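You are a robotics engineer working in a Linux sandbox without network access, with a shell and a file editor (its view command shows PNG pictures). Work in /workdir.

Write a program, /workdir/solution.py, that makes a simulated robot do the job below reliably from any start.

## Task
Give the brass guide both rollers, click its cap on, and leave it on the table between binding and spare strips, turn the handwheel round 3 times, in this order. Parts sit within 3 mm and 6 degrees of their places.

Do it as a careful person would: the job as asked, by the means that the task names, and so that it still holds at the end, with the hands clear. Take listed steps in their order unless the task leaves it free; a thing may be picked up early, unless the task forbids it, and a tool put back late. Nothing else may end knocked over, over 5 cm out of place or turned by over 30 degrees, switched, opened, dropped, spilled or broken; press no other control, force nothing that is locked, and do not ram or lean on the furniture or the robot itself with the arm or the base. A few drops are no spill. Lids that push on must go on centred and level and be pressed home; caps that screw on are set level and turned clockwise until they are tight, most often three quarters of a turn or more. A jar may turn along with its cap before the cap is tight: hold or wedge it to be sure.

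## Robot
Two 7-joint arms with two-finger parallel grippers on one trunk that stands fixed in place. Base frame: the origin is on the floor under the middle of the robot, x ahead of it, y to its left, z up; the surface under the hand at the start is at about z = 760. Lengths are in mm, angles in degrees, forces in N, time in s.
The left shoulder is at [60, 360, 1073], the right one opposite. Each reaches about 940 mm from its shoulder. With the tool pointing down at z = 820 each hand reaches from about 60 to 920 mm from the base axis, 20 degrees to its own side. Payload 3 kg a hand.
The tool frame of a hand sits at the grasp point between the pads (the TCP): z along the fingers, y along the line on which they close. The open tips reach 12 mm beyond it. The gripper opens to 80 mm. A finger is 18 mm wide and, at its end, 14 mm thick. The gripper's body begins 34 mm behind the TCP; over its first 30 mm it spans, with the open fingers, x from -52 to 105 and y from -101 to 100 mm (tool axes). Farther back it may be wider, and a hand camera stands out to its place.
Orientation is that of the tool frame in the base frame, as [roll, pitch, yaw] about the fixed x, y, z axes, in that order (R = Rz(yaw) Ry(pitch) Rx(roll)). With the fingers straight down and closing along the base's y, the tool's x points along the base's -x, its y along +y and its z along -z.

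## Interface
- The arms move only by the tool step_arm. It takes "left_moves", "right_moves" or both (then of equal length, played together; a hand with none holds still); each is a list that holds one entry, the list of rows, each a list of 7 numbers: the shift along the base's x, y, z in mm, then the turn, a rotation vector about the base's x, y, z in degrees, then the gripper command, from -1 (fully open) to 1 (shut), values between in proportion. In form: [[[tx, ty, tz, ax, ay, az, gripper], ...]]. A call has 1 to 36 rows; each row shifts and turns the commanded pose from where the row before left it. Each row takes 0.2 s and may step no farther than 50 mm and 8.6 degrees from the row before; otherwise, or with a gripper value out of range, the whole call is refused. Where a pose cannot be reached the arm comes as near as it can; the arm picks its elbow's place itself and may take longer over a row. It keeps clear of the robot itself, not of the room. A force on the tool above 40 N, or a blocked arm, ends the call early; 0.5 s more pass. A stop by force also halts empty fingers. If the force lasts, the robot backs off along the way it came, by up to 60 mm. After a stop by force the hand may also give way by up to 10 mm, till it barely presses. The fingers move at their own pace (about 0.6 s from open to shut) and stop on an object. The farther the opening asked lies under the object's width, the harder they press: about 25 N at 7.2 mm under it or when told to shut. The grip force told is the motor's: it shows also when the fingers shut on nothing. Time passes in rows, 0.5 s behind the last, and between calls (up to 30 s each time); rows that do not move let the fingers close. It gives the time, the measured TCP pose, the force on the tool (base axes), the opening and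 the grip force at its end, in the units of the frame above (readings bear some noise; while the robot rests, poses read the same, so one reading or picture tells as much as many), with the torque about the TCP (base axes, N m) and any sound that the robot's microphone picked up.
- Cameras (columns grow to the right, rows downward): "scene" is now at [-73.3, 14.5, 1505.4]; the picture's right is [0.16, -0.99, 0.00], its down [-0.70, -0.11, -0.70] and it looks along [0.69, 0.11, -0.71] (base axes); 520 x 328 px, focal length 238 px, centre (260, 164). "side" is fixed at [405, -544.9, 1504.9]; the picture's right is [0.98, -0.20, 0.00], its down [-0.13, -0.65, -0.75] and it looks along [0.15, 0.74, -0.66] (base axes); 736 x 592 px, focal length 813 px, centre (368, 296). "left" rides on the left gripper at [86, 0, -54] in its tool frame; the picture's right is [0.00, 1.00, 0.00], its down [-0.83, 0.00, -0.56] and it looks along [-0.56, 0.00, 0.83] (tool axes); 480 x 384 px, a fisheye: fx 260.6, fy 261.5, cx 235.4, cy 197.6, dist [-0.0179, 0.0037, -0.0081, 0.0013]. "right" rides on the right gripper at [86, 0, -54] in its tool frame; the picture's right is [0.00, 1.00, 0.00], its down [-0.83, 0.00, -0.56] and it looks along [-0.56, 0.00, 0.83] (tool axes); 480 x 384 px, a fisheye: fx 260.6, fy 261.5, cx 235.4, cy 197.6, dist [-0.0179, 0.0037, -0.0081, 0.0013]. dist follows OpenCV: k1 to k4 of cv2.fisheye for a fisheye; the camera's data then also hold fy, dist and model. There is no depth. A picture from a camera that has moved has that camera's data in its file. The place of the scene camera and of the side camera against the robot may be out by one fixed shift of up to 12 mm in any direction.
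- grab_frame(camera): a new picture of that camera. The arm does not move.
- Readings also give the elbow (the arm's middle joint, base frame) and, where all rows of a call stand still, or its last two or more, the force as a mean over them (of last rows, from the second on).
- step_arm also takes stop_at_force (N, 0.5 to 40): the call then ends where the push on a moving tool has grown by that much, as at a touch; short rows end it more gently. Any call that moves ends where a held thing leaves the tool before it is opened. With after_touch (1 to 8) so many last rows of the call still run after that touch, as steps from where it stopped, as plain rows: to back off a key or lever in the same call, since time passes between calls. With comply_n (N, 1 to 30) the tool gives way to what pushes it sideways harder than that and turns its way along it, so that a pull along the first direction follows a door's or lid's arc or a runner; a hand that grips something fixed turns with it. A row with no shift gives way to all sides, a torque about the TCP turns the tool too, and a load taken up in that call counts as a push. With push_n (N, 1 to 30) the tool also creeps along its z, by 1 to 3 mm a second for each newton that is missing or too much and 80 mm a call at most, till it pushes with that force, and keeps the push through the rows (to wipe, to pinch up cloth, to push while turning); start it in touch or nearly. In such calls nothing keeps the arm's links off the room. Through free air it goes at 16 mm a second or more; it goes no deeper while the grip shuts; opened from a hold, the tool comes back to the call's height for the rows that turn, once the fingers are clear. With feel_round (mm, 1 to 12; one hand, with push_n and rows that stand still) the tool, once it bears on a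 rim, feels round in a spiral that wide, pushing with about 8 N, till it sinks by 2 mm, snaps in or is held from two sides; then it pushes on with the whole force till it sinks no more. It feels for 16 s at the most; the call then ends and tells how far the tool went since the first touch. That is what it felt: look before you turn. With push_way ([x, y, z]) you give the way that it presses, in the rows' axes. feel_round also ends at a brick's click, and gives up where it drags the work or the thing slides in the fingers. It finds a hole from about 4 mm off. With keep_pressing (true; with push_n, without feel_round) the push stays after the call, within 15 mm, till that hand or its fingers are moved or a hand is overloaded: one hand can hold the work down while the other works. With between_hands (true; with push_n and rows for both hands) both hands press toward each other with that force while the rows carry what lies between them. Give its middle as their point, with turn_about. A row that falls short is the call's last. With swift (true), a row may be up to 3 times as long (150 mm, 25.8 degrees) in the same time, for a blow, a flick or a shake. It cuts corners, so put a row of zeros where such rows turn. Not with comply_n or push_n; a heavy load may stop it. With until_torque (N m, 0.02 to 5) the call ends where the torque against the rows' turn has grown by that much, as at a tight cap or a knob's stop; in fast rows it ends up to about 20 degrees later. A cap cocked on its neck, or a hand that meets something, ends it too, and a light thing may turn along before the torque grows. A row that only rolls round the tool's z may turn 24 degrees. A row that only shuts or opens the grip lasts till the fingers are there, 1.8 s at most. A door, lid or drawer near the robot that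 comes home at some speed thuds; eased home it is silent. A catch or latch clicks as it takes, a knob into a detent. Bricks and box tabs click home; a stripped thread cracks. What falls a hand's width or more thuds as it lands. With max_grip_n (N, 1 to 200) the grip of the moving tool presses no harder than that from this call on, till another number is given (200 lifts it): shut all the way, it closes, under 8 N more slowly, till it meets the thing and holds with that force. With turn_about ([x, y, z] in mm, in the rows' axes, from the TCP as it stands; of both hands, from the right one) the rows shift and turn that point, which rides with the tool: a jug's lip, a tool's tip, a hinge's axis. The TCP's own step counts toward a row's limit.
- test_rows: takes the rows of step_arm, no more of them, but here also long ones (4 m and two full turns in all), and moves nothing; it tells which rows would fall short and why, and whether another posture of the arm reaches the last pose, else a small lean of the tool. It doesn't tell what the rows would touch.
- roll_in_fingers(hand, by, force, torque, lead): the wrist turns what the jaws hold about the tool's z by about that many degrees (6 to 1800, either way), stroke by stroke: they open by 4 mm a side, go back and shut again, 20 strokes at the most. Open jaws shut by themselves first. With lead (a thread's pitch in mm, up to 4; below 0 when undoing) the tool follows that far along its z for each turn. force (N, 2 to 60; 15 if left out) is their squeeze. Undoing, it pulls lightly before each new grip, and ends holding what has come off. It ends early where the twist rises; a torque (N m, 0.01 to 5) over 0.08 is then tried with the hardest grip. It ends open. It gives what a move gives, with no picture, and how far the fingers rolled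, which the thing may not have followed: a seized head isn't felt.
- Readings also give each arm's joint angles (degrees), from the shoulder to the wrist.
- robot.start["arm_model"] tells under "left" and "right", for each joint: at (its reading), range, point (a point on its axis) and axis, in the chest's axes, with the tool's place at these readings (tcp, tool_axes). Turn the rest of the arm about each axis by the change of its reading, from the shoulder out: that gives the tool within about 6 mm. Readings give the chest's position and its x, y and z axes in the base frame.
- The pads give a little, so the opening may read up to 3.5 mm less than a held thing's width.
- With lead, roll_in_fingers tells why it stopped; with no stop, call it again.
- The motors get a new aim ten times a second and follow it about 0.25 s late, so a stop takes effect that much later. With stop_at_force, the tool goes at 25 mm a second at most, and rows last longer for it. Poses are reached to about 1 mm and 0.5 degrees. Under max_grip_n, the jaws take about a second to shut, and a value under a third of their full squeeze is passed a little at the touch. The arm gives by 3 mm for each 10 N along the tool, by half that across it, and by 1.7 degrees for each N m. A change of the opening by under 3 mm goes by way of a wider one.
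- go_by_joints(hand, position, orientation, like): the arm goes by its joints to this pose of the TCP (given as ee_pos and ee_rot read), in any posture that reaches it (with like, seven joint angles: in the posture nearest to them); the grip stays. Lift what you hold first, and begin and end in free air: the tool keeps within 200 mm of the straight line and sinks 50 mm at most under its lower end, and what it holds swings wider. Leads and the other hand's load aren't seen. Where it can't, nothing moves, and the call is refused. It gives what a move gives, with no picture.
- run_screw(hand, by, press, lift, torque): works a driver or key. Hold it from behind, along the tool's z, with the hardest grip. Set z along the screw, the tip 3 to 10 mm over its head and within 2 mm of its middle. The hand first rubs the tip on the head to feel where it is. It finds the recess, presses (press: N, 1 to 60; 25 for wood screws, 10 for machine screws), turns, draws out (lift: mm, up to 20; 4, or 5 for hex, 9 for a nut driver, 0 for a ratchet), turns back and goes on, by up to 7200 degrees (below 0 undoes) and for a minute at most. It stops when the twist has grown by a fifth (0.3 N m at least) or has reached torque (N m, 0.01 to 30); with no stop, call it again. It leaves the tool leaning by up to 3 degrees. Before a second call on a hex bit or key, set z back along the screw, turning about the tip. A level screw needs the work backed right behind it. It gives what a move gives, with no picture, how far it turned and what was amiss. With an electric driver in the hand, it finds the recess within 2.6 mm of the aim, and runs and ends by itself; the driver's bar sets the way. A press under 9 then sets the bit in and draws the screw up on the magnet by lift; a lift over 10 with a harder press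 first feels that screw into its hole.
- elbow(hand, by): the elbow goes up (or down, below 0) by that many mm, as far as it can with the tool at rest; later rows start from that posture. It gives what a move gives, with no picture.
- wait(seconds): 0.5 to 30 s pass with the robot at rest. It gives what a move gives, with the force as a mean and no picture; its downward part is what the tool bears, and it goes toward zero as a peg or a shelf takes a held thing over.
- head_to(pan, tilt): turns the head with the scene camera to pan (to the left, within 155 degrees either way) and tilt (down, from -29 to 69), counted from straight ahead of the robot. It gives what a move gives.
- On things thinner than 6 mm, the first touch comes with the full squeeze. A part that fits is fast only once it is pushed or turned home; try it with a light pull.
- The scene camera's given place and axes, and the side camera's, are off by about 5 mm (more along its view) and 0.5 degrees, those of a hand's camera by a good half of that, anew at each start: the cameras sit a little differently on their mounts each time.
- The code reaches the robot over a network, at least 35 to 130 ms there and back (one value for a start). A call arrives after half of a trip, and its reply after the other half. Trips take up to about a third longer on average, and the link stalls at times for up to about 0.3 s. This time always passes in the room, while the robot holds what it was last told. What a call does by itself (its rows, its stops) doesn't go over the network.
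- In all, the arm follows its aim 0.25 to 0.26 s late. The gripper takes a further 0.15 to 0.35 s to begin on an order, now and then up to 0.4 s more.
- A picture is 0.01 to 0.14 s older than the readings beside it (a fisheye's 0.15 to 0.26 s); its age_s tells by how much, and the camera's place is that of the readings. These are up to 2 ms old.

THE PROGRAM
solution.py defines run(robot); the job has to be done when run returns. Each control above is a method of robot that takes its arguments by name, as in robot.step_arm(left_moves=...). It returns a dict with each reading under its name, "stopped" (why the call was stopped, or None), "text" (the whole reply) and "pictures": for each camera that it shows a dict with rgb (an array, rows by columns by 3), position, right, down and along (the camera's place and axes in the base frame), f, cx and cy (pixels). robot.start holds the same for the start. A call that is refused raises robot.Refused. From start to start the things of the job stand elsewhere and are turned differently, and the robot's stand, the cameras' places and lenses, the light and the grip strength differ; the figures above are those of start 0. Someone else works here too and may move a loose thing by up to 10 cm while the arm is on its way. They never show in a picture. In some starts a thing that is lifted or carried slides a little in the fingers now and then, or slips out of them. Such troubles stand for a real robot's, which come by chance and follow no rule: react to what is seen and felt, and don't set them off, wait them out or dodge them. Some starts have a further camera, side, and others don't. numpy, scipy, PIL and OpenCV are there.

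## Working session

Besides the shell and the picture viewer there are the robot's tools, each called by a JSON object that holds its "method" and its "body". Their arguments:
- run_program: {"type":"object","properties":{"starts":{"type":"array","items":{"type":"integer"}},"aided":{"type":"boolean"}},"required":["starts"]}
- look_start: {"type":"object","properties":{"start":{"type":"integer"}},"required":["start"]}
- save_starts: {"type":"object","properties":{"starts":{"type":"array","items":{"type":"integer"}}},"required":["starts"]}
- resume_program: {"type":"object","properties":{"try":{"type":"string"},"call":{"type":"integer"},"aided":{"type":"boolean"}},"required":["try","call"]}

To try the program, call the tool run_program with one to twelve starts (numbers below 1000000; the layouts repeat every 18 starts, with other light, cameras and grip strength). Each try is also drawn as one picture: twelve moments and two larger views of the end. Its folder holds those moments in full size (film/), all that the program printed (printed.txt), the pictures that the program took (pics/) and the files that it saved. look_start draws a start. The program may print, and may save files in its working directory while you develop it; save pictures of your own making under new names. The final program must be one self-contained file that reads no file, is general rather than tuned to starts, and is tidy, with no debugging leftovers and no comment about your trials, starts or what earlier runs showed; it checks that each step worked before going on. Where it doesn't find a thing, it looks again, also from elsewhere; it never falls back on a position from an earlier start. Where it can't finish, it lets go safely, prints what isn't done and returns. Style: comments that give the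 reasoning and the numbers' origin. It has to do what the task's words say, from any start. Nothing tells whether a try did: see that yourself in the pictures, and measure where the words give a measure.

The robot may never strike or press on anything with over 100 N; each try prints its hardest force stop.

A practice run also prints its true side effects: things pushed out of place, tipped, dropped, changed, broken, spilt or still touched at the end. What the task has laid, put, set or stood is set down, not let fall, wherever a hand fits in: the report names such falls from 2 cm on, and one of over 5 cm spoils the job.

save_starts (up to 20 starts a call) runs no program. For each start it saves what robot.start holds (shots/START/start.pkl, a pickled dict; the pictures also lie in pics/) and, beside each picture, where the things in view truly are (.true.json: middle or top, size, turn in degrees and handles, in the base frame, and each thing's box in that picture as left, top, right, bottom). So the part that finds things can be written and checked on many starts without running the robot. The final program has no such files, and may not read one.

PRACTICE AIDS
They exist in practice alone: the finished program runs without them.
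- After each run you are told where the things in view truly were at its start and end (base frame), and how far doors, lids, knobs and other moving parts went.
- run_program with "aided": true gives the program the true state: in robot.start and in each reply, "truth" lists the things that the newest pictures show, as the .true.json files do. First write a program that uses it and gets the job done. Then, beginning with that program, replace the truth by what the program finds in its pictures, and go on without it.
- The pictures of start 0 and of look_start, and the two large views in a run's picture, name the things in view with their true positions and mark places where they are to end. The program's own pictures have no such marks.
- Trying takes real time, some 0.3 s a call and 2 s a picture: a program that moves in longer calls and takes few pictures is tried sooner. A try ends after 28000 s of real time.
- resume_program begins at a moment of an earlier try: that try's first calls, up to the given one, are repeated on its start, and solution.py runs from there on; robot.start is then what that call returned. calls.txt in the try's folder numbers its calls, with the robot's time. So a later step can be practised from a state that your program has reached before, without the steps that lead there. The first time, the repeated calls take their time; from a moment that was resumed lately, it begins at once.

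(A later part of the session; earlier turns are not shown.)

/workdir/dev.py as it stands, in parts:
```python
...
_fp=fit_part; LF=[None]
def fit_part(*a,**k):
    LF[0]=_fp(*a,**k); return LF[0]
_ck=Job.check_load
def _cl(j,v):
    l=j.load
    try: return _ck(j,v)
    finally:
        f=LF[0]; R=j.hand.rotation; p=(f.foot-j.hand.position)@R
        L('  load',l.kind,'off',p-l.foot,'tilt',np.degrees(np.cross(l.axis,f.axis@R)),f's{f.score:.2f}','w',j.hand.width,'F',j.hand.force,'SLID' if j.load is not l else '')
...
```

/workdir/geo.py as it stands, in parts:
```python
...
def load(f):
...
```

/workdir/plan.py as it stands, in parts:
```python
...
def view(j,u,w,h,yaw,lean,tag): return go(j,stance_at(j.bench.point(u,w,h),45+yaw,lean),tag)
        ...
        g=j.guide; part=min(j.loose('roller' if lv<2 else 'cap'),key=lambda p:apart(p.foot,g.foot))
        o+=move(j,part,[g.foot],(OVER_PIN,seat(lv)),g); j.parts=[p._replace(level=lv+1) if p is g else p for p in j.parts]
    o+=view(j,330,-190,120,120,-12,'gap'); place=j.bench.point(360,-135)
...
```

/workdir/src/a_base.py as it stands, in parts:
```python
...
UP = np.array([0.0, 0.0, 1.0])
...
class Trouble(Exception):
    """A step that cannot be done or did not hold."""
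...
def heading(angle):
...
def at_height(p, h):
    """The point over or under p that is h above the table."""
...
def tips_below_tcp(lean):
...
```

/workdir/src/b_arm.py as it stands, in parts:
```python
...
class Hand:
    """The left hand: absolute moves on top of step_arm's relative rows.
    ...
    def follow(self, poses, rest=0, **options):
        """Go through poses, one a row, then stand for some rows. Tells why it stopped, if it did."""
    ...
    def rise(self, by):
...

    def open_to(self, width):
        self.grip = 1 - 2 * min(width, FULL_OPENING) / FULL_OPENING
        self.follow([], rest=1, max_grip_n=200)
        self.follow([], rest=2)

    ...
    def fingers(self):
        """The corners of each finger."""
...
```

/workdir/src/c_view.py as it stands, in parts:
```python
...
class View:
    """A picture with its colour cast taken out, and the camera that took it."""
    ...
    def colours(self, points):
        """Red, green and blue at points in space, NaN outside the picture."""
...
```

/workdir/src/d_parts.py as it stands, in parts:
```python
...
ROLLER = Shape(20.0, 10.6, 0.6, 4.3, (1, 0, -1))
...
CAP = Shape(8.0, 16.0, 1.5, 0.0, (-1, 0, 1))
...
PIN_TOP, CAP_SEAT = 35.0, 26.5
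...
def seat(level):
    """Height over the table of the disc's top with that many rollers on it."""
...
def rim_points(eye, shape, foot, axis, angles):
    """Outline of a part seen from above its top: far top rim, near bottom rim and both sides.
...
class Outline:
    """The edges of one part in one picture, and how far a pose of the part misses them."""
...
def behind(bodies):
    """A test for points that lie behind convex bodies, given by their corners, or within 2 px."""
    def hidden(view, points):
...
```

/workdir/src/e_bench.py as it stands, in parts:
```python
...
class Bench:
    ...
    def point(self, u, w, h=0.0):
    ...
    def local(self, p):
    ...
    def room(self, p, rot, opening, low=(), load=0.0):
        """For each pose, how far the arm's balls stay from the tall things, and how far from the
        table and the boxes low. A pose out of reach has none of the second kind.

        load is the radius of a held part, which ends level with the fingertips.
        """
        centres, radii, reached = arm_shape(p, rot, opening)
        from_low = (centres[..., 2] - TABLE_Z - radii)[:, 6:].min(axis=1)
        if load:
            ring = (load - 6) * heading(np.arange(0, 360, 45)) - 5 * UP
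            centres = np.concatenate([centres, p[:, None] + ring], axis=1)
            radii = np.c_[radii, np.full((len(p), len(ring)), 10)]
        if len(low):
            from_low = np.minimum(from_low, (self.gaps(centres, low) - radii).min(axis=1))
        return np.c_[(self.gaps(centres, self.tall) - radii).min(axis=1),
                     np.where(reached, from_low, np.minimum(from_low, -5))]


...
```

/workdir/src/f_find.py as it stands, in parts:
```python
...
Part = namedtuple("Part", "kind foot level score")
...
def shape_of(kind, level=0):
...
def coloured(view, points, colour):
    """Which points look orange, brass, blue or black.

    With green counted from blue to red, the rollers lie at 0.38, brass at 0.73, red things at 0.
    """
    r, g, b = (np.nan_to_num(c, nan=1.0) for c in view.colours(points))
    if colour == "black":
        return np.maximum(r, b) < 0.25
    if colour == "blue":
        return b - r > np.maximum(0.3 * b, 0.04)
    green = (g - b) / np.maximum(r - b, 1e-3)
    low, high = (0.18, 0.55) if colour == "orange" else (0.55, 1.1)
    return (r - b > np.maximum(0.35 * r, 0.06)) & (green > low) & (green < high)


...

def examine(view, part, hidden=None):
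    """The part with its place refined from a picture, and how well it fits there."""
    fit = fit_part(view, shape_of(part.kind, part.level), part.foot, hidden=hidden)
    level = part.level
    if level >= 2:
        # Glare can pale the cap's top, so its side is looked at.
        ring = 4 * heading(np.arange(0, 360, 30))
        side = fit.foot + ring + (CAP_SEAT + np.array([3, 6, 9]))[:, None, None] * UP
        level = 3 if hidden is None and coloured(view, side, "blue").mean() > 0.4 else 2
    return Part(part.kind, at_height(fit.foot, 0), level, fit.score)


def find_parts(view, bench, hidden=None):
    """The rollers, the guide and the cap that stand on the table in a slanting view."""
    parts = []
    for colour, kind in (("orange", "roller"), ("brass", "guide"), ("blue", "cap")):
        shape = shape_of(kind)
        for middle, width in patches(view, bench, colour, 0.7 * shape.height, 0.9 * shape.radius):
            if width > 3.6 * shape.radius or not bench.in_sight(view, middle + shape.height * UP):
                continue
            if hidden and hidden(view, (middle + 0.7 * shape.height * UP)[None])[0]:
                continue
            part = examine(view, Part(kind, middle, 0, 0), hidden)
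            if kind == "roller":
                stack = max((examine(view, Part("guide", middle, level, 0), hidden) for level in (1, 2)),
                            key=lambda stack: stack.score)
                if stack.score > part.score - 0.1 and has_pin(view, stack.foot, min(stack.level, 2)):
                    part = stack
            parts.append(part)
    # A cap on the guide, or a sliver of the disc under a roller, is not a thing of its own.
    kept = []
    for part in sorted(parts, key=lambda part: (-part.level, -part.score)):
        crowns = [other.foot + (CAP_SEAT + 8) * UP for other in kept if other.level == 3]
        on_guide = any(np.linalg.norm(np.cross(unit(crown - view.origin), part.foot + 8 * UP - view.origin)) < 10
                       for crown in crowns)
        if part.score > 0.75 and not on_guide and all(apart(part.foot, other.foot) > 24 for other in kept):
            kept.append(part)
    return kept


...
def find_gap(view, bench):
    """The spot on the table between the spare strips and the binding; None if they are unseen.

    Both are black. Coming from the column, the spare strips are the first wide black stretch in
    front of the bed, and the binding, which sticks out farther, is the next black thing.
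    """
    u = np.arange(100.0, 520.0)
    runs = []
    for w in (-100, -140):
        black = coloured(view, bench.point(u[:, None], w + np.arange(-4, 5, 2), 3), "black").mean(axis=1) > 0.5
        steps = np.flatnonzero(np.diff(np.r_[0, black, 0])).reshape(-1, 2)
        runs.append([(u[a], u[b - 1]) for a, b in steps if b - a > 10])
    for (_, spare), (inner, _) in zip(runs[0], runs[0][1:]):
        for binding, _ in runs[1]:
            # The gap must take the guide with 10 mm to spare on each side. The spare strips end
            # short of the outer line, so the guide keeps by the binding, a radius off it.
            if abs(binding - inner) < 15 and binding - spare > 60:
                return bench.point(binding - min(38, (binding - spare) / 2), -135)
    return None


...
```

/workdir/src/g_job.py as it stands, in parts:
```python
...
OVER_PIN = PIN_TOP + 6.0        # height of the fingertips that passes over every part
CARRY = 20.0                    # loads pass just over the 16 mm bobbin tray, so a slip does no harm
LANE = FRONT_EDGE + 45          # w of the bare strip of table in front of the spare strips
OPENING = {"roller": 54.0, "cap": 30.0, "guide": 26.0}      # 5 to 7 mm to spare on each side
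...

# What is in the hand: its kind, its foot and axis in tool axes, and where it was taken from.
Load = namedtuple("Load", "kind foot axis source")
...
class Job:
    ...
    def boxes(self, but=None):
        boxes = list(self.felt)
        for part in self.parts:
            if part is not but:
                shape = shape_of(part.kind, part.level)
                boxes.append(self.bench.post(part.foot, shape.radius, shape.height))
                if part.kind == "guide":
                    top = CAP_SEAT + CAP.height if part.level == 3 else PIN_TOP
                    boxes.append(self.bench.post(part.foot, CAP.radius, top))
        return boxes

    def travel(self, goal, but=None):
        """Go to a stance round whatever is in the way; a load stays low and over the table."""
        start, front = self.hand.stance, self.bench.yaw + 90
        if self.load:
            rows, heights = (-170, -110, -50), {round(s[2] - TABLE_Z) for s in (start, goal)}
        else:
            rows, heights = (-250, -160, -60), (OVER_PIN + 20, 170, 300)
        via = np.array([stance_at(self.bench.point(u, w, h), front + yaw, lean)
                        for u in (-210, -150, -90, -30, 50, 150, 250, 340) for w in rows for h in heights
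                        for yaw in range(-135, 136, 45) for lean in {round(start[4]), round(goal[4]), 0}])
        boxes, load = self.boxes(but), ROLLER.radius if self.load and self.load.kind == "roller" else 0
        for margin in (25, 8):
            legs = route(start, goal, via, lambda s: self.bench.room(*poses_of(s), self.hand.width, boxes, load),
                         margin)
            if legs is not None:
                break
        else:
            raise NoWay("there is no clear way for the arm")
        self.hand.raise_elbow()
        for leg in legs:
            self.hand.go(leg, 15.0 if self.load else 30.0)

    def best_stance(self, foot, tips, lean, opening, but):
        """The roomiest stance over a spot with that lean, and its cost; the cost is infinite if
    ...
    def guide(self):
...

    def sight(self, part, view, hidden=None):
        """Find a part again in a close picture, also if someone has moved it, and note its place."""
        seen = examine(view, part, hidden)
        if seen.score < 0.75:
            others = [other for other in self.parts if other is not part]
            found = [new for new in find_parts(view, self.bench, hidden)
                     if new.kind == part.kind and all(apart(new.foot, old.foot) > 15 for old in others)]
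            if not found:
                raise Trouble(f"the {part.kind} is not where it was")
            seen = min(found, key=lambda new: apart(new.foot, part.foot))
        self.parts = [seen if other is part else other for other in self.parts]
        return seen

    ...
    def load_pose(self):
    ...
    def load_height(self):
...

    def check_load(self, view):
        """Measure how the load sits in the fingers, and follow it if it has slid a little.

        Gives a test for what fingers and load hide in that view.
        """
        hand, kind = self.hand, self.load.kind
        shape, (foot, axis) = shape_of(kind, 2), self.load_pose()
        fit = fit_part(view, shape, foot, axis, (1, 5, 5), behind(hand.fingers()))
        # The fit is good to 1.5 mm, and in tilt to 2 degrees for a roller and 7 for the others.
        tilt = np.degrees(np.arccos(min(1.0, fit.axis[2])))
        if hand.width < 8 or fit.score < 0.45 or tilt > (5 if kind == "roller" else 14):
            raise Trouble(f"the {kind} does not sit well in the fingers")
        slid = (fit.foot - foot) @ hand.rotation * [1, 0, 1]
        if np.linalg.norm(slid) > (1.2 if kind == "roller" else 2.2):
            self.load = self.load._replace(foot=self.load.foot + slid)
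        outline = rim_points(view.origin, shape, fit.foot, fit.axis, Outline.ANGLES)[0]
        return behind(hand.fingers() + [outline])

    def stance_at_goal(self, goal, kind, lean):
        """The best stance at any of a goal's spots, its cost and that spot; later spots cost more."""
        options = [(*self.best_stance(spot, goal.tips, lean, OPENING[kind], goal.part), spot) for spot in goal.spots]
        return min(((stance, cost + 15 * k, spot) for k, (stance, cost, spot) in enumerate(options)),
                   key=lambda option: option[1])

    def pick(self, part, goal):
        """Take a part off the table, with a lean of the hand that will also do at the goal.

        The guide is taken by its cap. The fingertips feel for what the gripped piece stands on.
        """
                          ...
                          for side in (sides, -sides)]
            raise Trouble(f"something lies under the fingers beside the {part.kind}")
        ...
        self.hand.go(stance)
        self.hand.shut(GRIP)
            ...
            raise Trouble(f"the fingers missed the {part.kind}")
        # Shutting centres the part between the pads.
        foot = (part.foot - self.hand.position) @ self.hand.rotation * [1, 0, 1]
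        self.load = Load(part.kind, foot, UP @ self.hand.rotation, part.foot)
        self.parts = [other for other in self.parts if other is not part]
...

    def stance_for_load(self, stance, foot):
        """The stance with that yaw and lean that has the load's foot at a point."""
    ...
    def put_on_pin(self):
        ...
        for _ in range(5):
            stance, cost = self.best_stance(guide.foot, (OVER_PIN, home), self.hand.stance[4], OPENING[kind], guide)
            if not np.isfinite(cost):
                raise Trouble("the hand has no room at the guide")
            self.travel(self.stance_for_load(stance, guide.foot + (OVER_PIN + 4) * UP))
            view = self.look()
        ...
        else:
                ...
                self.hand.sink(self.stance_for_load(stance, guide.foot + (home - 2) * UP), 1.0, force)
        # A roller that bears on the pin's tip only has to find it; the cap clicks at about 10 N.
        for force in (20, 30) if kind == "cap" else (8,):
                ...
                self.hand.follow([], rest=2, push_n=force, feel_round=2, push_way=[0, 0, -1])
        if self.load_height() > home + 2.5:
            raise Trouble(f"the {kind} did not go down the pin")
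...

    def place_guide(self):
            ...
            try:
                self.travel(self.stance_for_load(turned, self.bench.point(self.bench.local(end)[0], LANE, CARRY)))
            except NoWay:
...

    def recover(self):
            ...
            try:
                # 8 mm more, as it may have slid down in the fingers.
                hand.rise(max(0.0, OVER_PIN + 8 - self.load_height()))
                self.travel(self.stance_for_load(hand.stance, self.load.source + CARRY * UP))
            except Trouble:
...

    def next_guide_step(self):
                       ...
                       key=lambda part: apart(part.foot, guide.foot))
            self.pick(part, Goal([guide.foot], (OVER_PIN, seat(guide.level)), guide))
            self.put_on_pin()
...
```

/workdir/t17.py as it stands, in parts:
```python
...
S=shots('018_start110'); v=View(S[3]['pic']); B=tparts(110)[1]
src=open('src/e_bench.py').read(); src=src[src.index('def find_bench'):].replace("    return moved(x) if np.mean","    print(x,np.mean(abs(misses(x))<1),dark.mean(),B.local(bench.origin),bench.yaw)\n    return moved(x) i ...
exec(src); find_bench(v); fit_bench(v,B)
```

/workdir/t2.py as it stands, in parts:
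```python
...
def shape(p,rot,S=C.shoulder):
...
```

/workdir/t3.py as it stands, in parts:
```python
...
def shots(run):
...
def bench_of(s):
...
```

View /workdir/v/a.png

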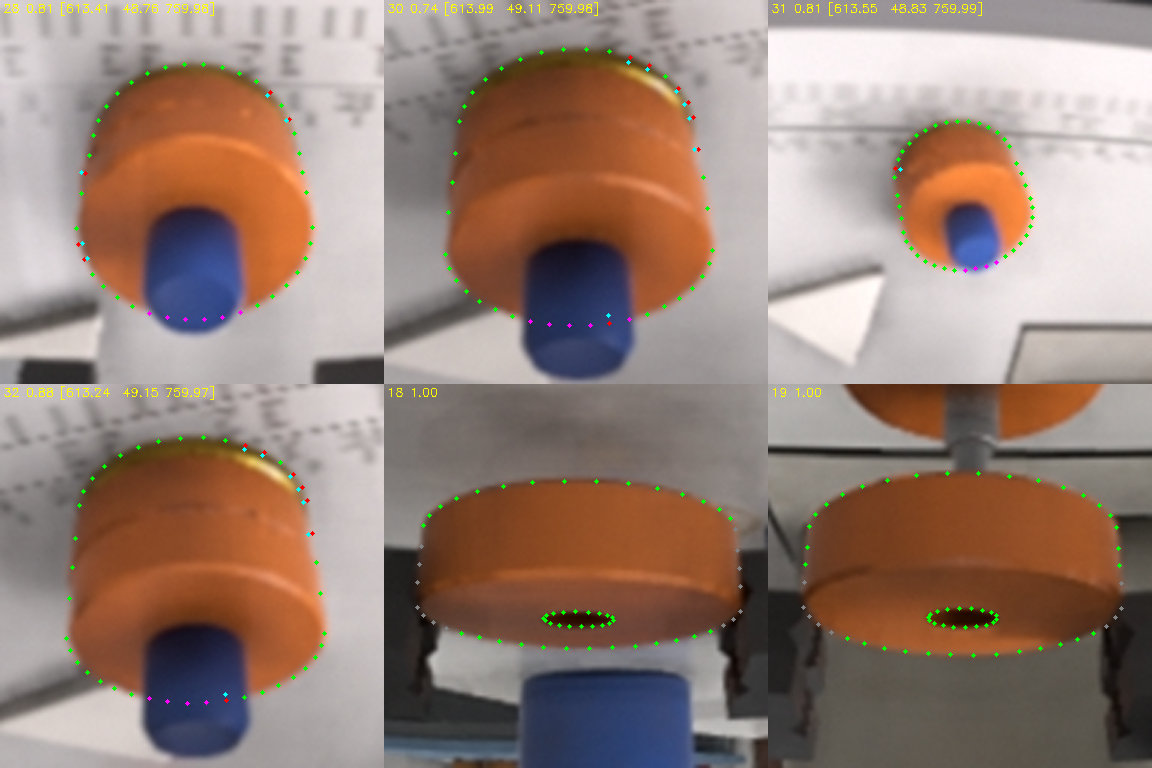

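```bash
cd /workdir; cat > ed.py <<'E'
class F:
    def __init__(s,f): s.f=f; s.s=open(f).read()
    def sub(s,a,b,n=1):
        assert s.s.count(a)==n,(s.f,a,s.s.count(a)); s.s=s.s.replace(a,b); s.save()
    def between(s,a,b,new):
        i=s.s.index(a); j=s.s.index(b,i) if b else len(s.s); s.s=s.s[:i]+new+s.s[j:]; s.save()
    def save(s): open(s.f,'w').write(s.s)
E
python3 - <<'E'
from ed import F
f=F('src/f_find.py')
f.sub('''"""Which points look orange, brass, blue or black.''','''"""Which points look orange, brass or blue.''')
f.sub('''    if colour == "black":
        return np.maximum(r, b) < 0.25
''','')
f.between('def examine(','def find_parts','''def examine(view, part, held=()):
    """The part with its place refined from a picture, and how well it fits there.

    held lists the corners of fingers and load, where these may hide it.
    """
    level = part.level
    crown = part.foot + (CAP.radius + 1) * heading(np.arange(0, 360, 30)) + CAP_SEAT * UP
    cap = [np.r_[crown, crown + CAP.height * UP]] if level >= 2 else []
    fit = fit_part(view, shape_of(part.kind, level), part.foot, hidden=behind([*held, *cap]))
    if level >= 2:
        # Glare can pale the cap's top, so its side is looked at.
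        ring = 4 * heading(np.arange(0, 360, 30))
        side = fit.foot + ring + (CAP_SEAT + np.array([3, 6, 9]))[:, None, None] * UP
        level = 3 if not held and coloured(view, side, "blue").mean() > 0.4 else 2
    return Part(part.kind, at_height(fit.foot, 0), level, fit.score)


''')
f.sub('def find_parts(view, bench, hidden=None):','def find_parts(view, bench, held=()):')
f.sub('if hidden and hidden(view, (middle + 0.7 * shape.height * UP)[None])[0]:','if behind(held)(view, (middle + 0.7 * shape.height * UP)[None])[0]:')
f.sub('Part(kind, middle, 0, 0), hidden)','Part(kind, middle, 0, 0), held)')
f.sub('Part("guide", middle, level, 0), hidden)','Part("guide", middle, level, 0), held)')
f.sub('''        black = coloured(view, bench.point(u[:, None], w + np.arange(-4, 5, 2), 3), "black").mean(axis=1) > 0.5
''','''        # The table is bare along a third of each line, and over four times as bright as the cloth.
        grey = view.colours(bench.point(u[:, None], w + np.arange(-4, 5, 2), 3))[1].mean(axis=1)
        black = grey < 0.4 * np.percentile(np.nan_to_num(grey), 80)
''')
f=F('src/e_bench.py')
f.sub('''load is the radius of a held part, which ends level with the fingertips.''','''load is the radius of a held part, which may slide until it ends 10 mm under the fingertips.''')
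f.sub('- 5 * UP','- 12 * UP')
f=F('src/g_job.py')
f.sub('''CARRY = 20.0 ''','''HOVER = PIN_TOP + 12.0          # height at which a load arrives over the pin, also if it has slid
CARRY = 20.0 ''')
f.sub('''# What is in the hand: its kind, its foot and axis in tool axes, and where it was taken from.''','''# What is in the hand: its kind, its foot and axis in tool axes, and the spot, yaw and lean that
# it was taken with.''')
f.sub('''boxes, load = self.boxes(but), ROLLER.radius if self.load and self.load.kind == "roller" else 0''','''boxes, load = self.boxes(but), shape_of(self.load.kind).radius if self.load else 0''')
f.sub('def sight(self, part, view, hidden=None):','def sight(self, part, view, held=()):')
f.sub('examine(view, part, hidden)','examine(view, part, held)')
f.sub('find_parts(view, self.bench, hidden)','find_parts(view, self.bench, held)')
f.between('    def check_load(self, view):','    def stance_at_goal','''    def check_load(self, view):
        """Measure how the load sits in the fingers, and follow it if it has slid down a little.

        Gives the corners of fingers and load, which hide what is behind them in that view.
        """
        hand, kind = self.hand, self.load.kind
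        shape, (foot, axis) = shape_of(kind, 2), self.load_pose()
        # A fit pulls in from 3 mm off. One that starts lower must be clearly better to count.
        fits = [fit_part(view, shape, foot - down * UP, axis, (1, 5, 5), behind(hand.fingers()))
                for down in (0, 3, 6, 9)]
        best = max(fit.score for fit in fits)
        fit = next(fit for fit in fits if fit.score > best - 0.15)
        # It is good to 1 mm and 2 degrees for a roller, and to 2 mm and 10 degrees for the others.
        tilt = np.degrees(np.arccos(min(1.0, fit.axis[2])))
        if hand.width < 8 or fit.score < 0.45 or tilt > (5 if kind == "roller" else 16):
            raise Trouble(f"the {kind} does not sit well in the fingers")
        slid = (fit.foot - foot) @ hand.rotation * [1, 0, 1]
        if np.linalg.norm(slid) > (1.2 if kind == "roller" else 2.4):
            self.load = self.load._replace(foot=self.load.foot + slid)
        return [*hand.fingers(), rim_points(view.origin, shape, fit.foot, fit.axis, Outline.ANGLES)[0]]

    def click_cap(self):
        """Press the gripped cap down until its click has been heard; that takes about 10 N."""
        for force in (20, 30):
            if "snap" not in self.hand.heard:
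                self.hand.press(force)

''')
f.sub('''        # Shutting centres the part between the pads.''','''        if part.kind == "guide":
            self.click_cap()
        # Shutting centres the part between the pads.''')
f.sub('UP @ self.hand.rotation, part.foot)','UP @ self.hand.rotation, np.r_[part.foot, stance[3:]])')
f.sub('''            stance, cost = self.best_stance(guide.foot, (OVER_PIN, home), self.hand.stance[4], OPENING[kind], guide)
''','''            lean = self.hand.stance[4]
            tips = self.hand.position[2] - tips_below_tcp(lean) - self.load_pose()[0][2]
            stance, cost = self.best_stance(guide.foot, (HOVER + tips, home + tips), lean, OPENING[kind], guide)
''')
f.sub('guide.foot + (OVER_PIN + 4) * UP','guide.foot + HOVER * UP')
f.between('        # A roller that bears on','        if self.load_height() > home + 2.5','''        if kind == "cap":
            self.click_cap()
        elif self.load_height() > home + 1:
            self.hand.press(8)
''')
f.sub('self.bench.local(end)[0], LANE','self.bench.local(end[:3])[0], LANE')
f.sub('''                # 8 mm more, as it may have slid down in the fingers.
                hand.rise(max(0.0, OVER_PIN + 8 - self.load_height()))
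                self.travel(self.stance_for_load(hand.stance, self.load.source + CARRY * UP))''','''                source = self.load.source
                hand.rise(max(0.0, HOVER - self.load_height()))
                self.travel(self.stance_for_load(source, source[:3] + CARRY * UP))''')
f.sub('(OVER_PIN, seat(guide.level)), guide))','(HOVER + 2, seat(guide.level)), guide))')
f=F('src/b_arm.py')
f.sub('''    def open_to(self''','''    def press(self, force):
        """Push down; on a rim, feel 2 mm round for the hole first."""
        self.follow([], rest=2, push_n=force, feel_round=2, push_way=[0, 0, -1])

    def open_to(self''')
f=F('dev.py')
f.sub("    LF[0]=_fp(*a,**k); return LF[0]","    LF.append(_fp(*a,**k)); return LF[-1]")
f.sub("f=LF[0]; R","b=max(f.score for f in LF[-4:]); f=next(f for f in LF[-4:] if f.score>b-0.15); R")
f=F('plan.py')
f.sub('(OVER_PIN,seat(lv))','(HOVER+2,seat(lv))'); f.sub('(46 if','(HOVER+1 if')
E
cat > t20.py <<'E'
# replay sight / load / gap on all logged runs
from ov import *
import os
np.set_printoptions(precision=1,suppress=True,linewidth=200)
class H: pass
for d in sorted(glob.glob('runs/01[3-9]*')+glob.glob('runs/02*')):
    if not os.path.exists(d+'/shots.pkl'): continue
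    run=d[5:]; S=shots(run); o=[]; sc=[]
    for k,s in enumerate(S):
        if s['tag']=='find_place':
            p=find_gap(View(s['pic'],s['mount']),bench_of(s)); o.append(f'gap{k}:{p is not None and bench_of(s).local(p)[0]:.0f}')
        elif s['load'] and s['mount'] is not None:
            j=Job.__new__(Job); h=Hand.__new__(Hand); h.position,h.rotation,h.width=s['p'],s['rot'],s['width']; j.hand=h; j.load=l=Load(*s['load'])
            try:
                j.check_load(View(s['pic'],s['mount']))
                if j.load is not l: o.append(f'{k}:{l.kind} slid{s["rot"]@(j.load.foot-l.foot)}')
            except Trouble: o.append(f'{k}:{l.kind} BAD')
    print(run,*o,flush=True)
E
(python3 plan.py > plan.out &) ; python3 t20.py; sleep 20; cat plan.out
```

```text
013_start100 26:roller slid[-0.6  0.6  0.9] 27:roller slid[-0.9  0.9  0.6] 28:roller slid[-0.7  0.7  0.8] gap37:358
013_start101
013_start102
013_start103 gap60:355
013_start104 24:roller slid[-0.5  0.5  1. ] 26:roller slid[-0.3  0.3  1.3] gap36:359
013_start105 gap30:359 gap31:360
014_start106 gap37:362
014_start107 gap31:362
018_start108 gap34:362
018_start109
018_start110 gap34:365
018_start111 gap32:362
018_start112 gap31:360
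018_start113 gap39:361
019_start109 gap28:362 gap29:363 gap30:362 gap32:362 gap33:363 gap34:361
019_start110 gap28:362
019_start114 gap29:363
019_start115 gap30:362
019_start116 gap28:362
019_start117 19:roller slid[-0.5  0.5 -5.1] gap29:361
 0 S71 R[-30,-12]26 >[15]8 R[-45,-20]14 >[-15]13' C[30,-20]18'' >[-15]13' gap19 G[-15,-20]13 >[0]14' W21'' W44 pre8' arc130 5
 1 S92 R[0,-12]54 >[0]7' R[-15,-12]12 >[0]7 C[0,-12]10 >[0]7' gap10 G[-15,-25]15 >[0]18' W27'' W44 pre8' arc130 5
 2 S71 R[-30,-12]26 >[0]11' R[-45,-12]20' >[0]11' C[-15,-12]17' >[0]11' gap19 G[-15,-20]20 >[0]20' W21'' W44 pre8' arc130 5
 3 S67 R[-30,0]37 >[0]25' R[0,0]28 >[0]25 C[45,-12]18'' >[-15]20'' gap36 G[-15,-12]31 >[0]15' W12'' W44 pre8' arc130 5
 4 S67 R[-15,0]34 >[0]14' R[0,0]18 >[0]14 C[0,0]19' >[0]14' gap20' G[-15,-12]22' >[0]15' W12'' W44 pre8' arc130 5
 5 S67 R[-30,0]32 >[45]34' R[30,0]26' >[0]25' C[75,-25]5' >[-30]18''' gap36 G[-30,-12]22 >[0]15' W12'' W44 pre8' arc130 5
 6 S92 R[-30,0]31 >[30]29' R[0,0]42 >[0]37' C[0,0]15' >[0]29'' gap30 G[-15,-20]39 >[0]22 W21'' W44 pre8' arc130 5
 7 S74 R[-30,-12]25 >[0]20' R[0,0]25' >[0]7' C[0,0]11' >[0]7' gap13 G[0,-20]31 >[15]22 W21'' W44 pre8' arc130 5
 8 S71 R[-30,-12]45 >[0]15 R[-45,-12]22' >[0]15' C[0,-12]21'' >[0]15'' gap22 G[0,-12]16 >[0]15' W12'' W44 pre8' arc130 5
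 9 S99 R[-30,-20]37 >[0]14 R[-30,-20]21 >[0]14 C[-15,-20]21' >[0]14' gap23 G[0,-25]21 >[45]21' W18'' W44 pre8' arc130 5
10 S50 R[-45,0]36 >[15]32' R[0,0]40 >[0]33' C[0,0]30' >[0]33' gap26 G[60,-12]32' >[0]15''' W12'' W44 pre8' arc130 5
11 S71 R[60,-20]31 >[-15]8'' R[-45,-20]18' >[-15]8' C[-45,-20]19' >[-15]8' gap18 G[-15,-25]14 >[0]14' W27'' W44 pre8' arc130 5
12 S67 R[0,0]70 >[0]11 R[0,0]13' >[0]11' C[45,0]13' >[0]11'' gap16 G[0,-12]25 >[0]15' W12'' W44 pre8' arc130 5
13 S50 R[-45,-20]17 >[-30]10' R[-45,-20]20' >[-15]12' C[45,-20]21' >[-15]12'' gap21 G[-15,-20]13 >[0]13' W21'' W44 pre8' arc130 5
14 S50 R[15,0]71 >[0]16' R[0,0]20 >[0]16 C[75,-20]6'' >[-30]10''' gap16 G[-15,-12]22 >[0]15'' W12'' W44 pre8' arc130 5
15 S61 R[-30,-12]23 >[0]18' R[-45,-12]24' >[0]18' C[15,-12]23'' >[0]18' gap25 G[0,-12]18 >[0]15' W12'' W44 pre8' arc130 5
16 S79 R[-30,0]46 >[-30]16' R[0,0]22 >[0]50' C[60,-12]16' >[-15]20' gap44 G[0,-12]44 >[30]14' W11'' W44 pre8' arc130 5
17 S45 R[90,-12]24' >[-15]14' R[-60,-12]21' >[-15]14' C[-45,-12]21' >[-15]14' gap21 G[-15,-12]15 >[0]14' W12'' W44 pre8' arc125 5
```

```bash
cd /workdir; cat src/*.py dev.py > solution.py; python3 -c "import ast;ast.parse(open('solution.py').read())"
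```

```text
(no output)
```

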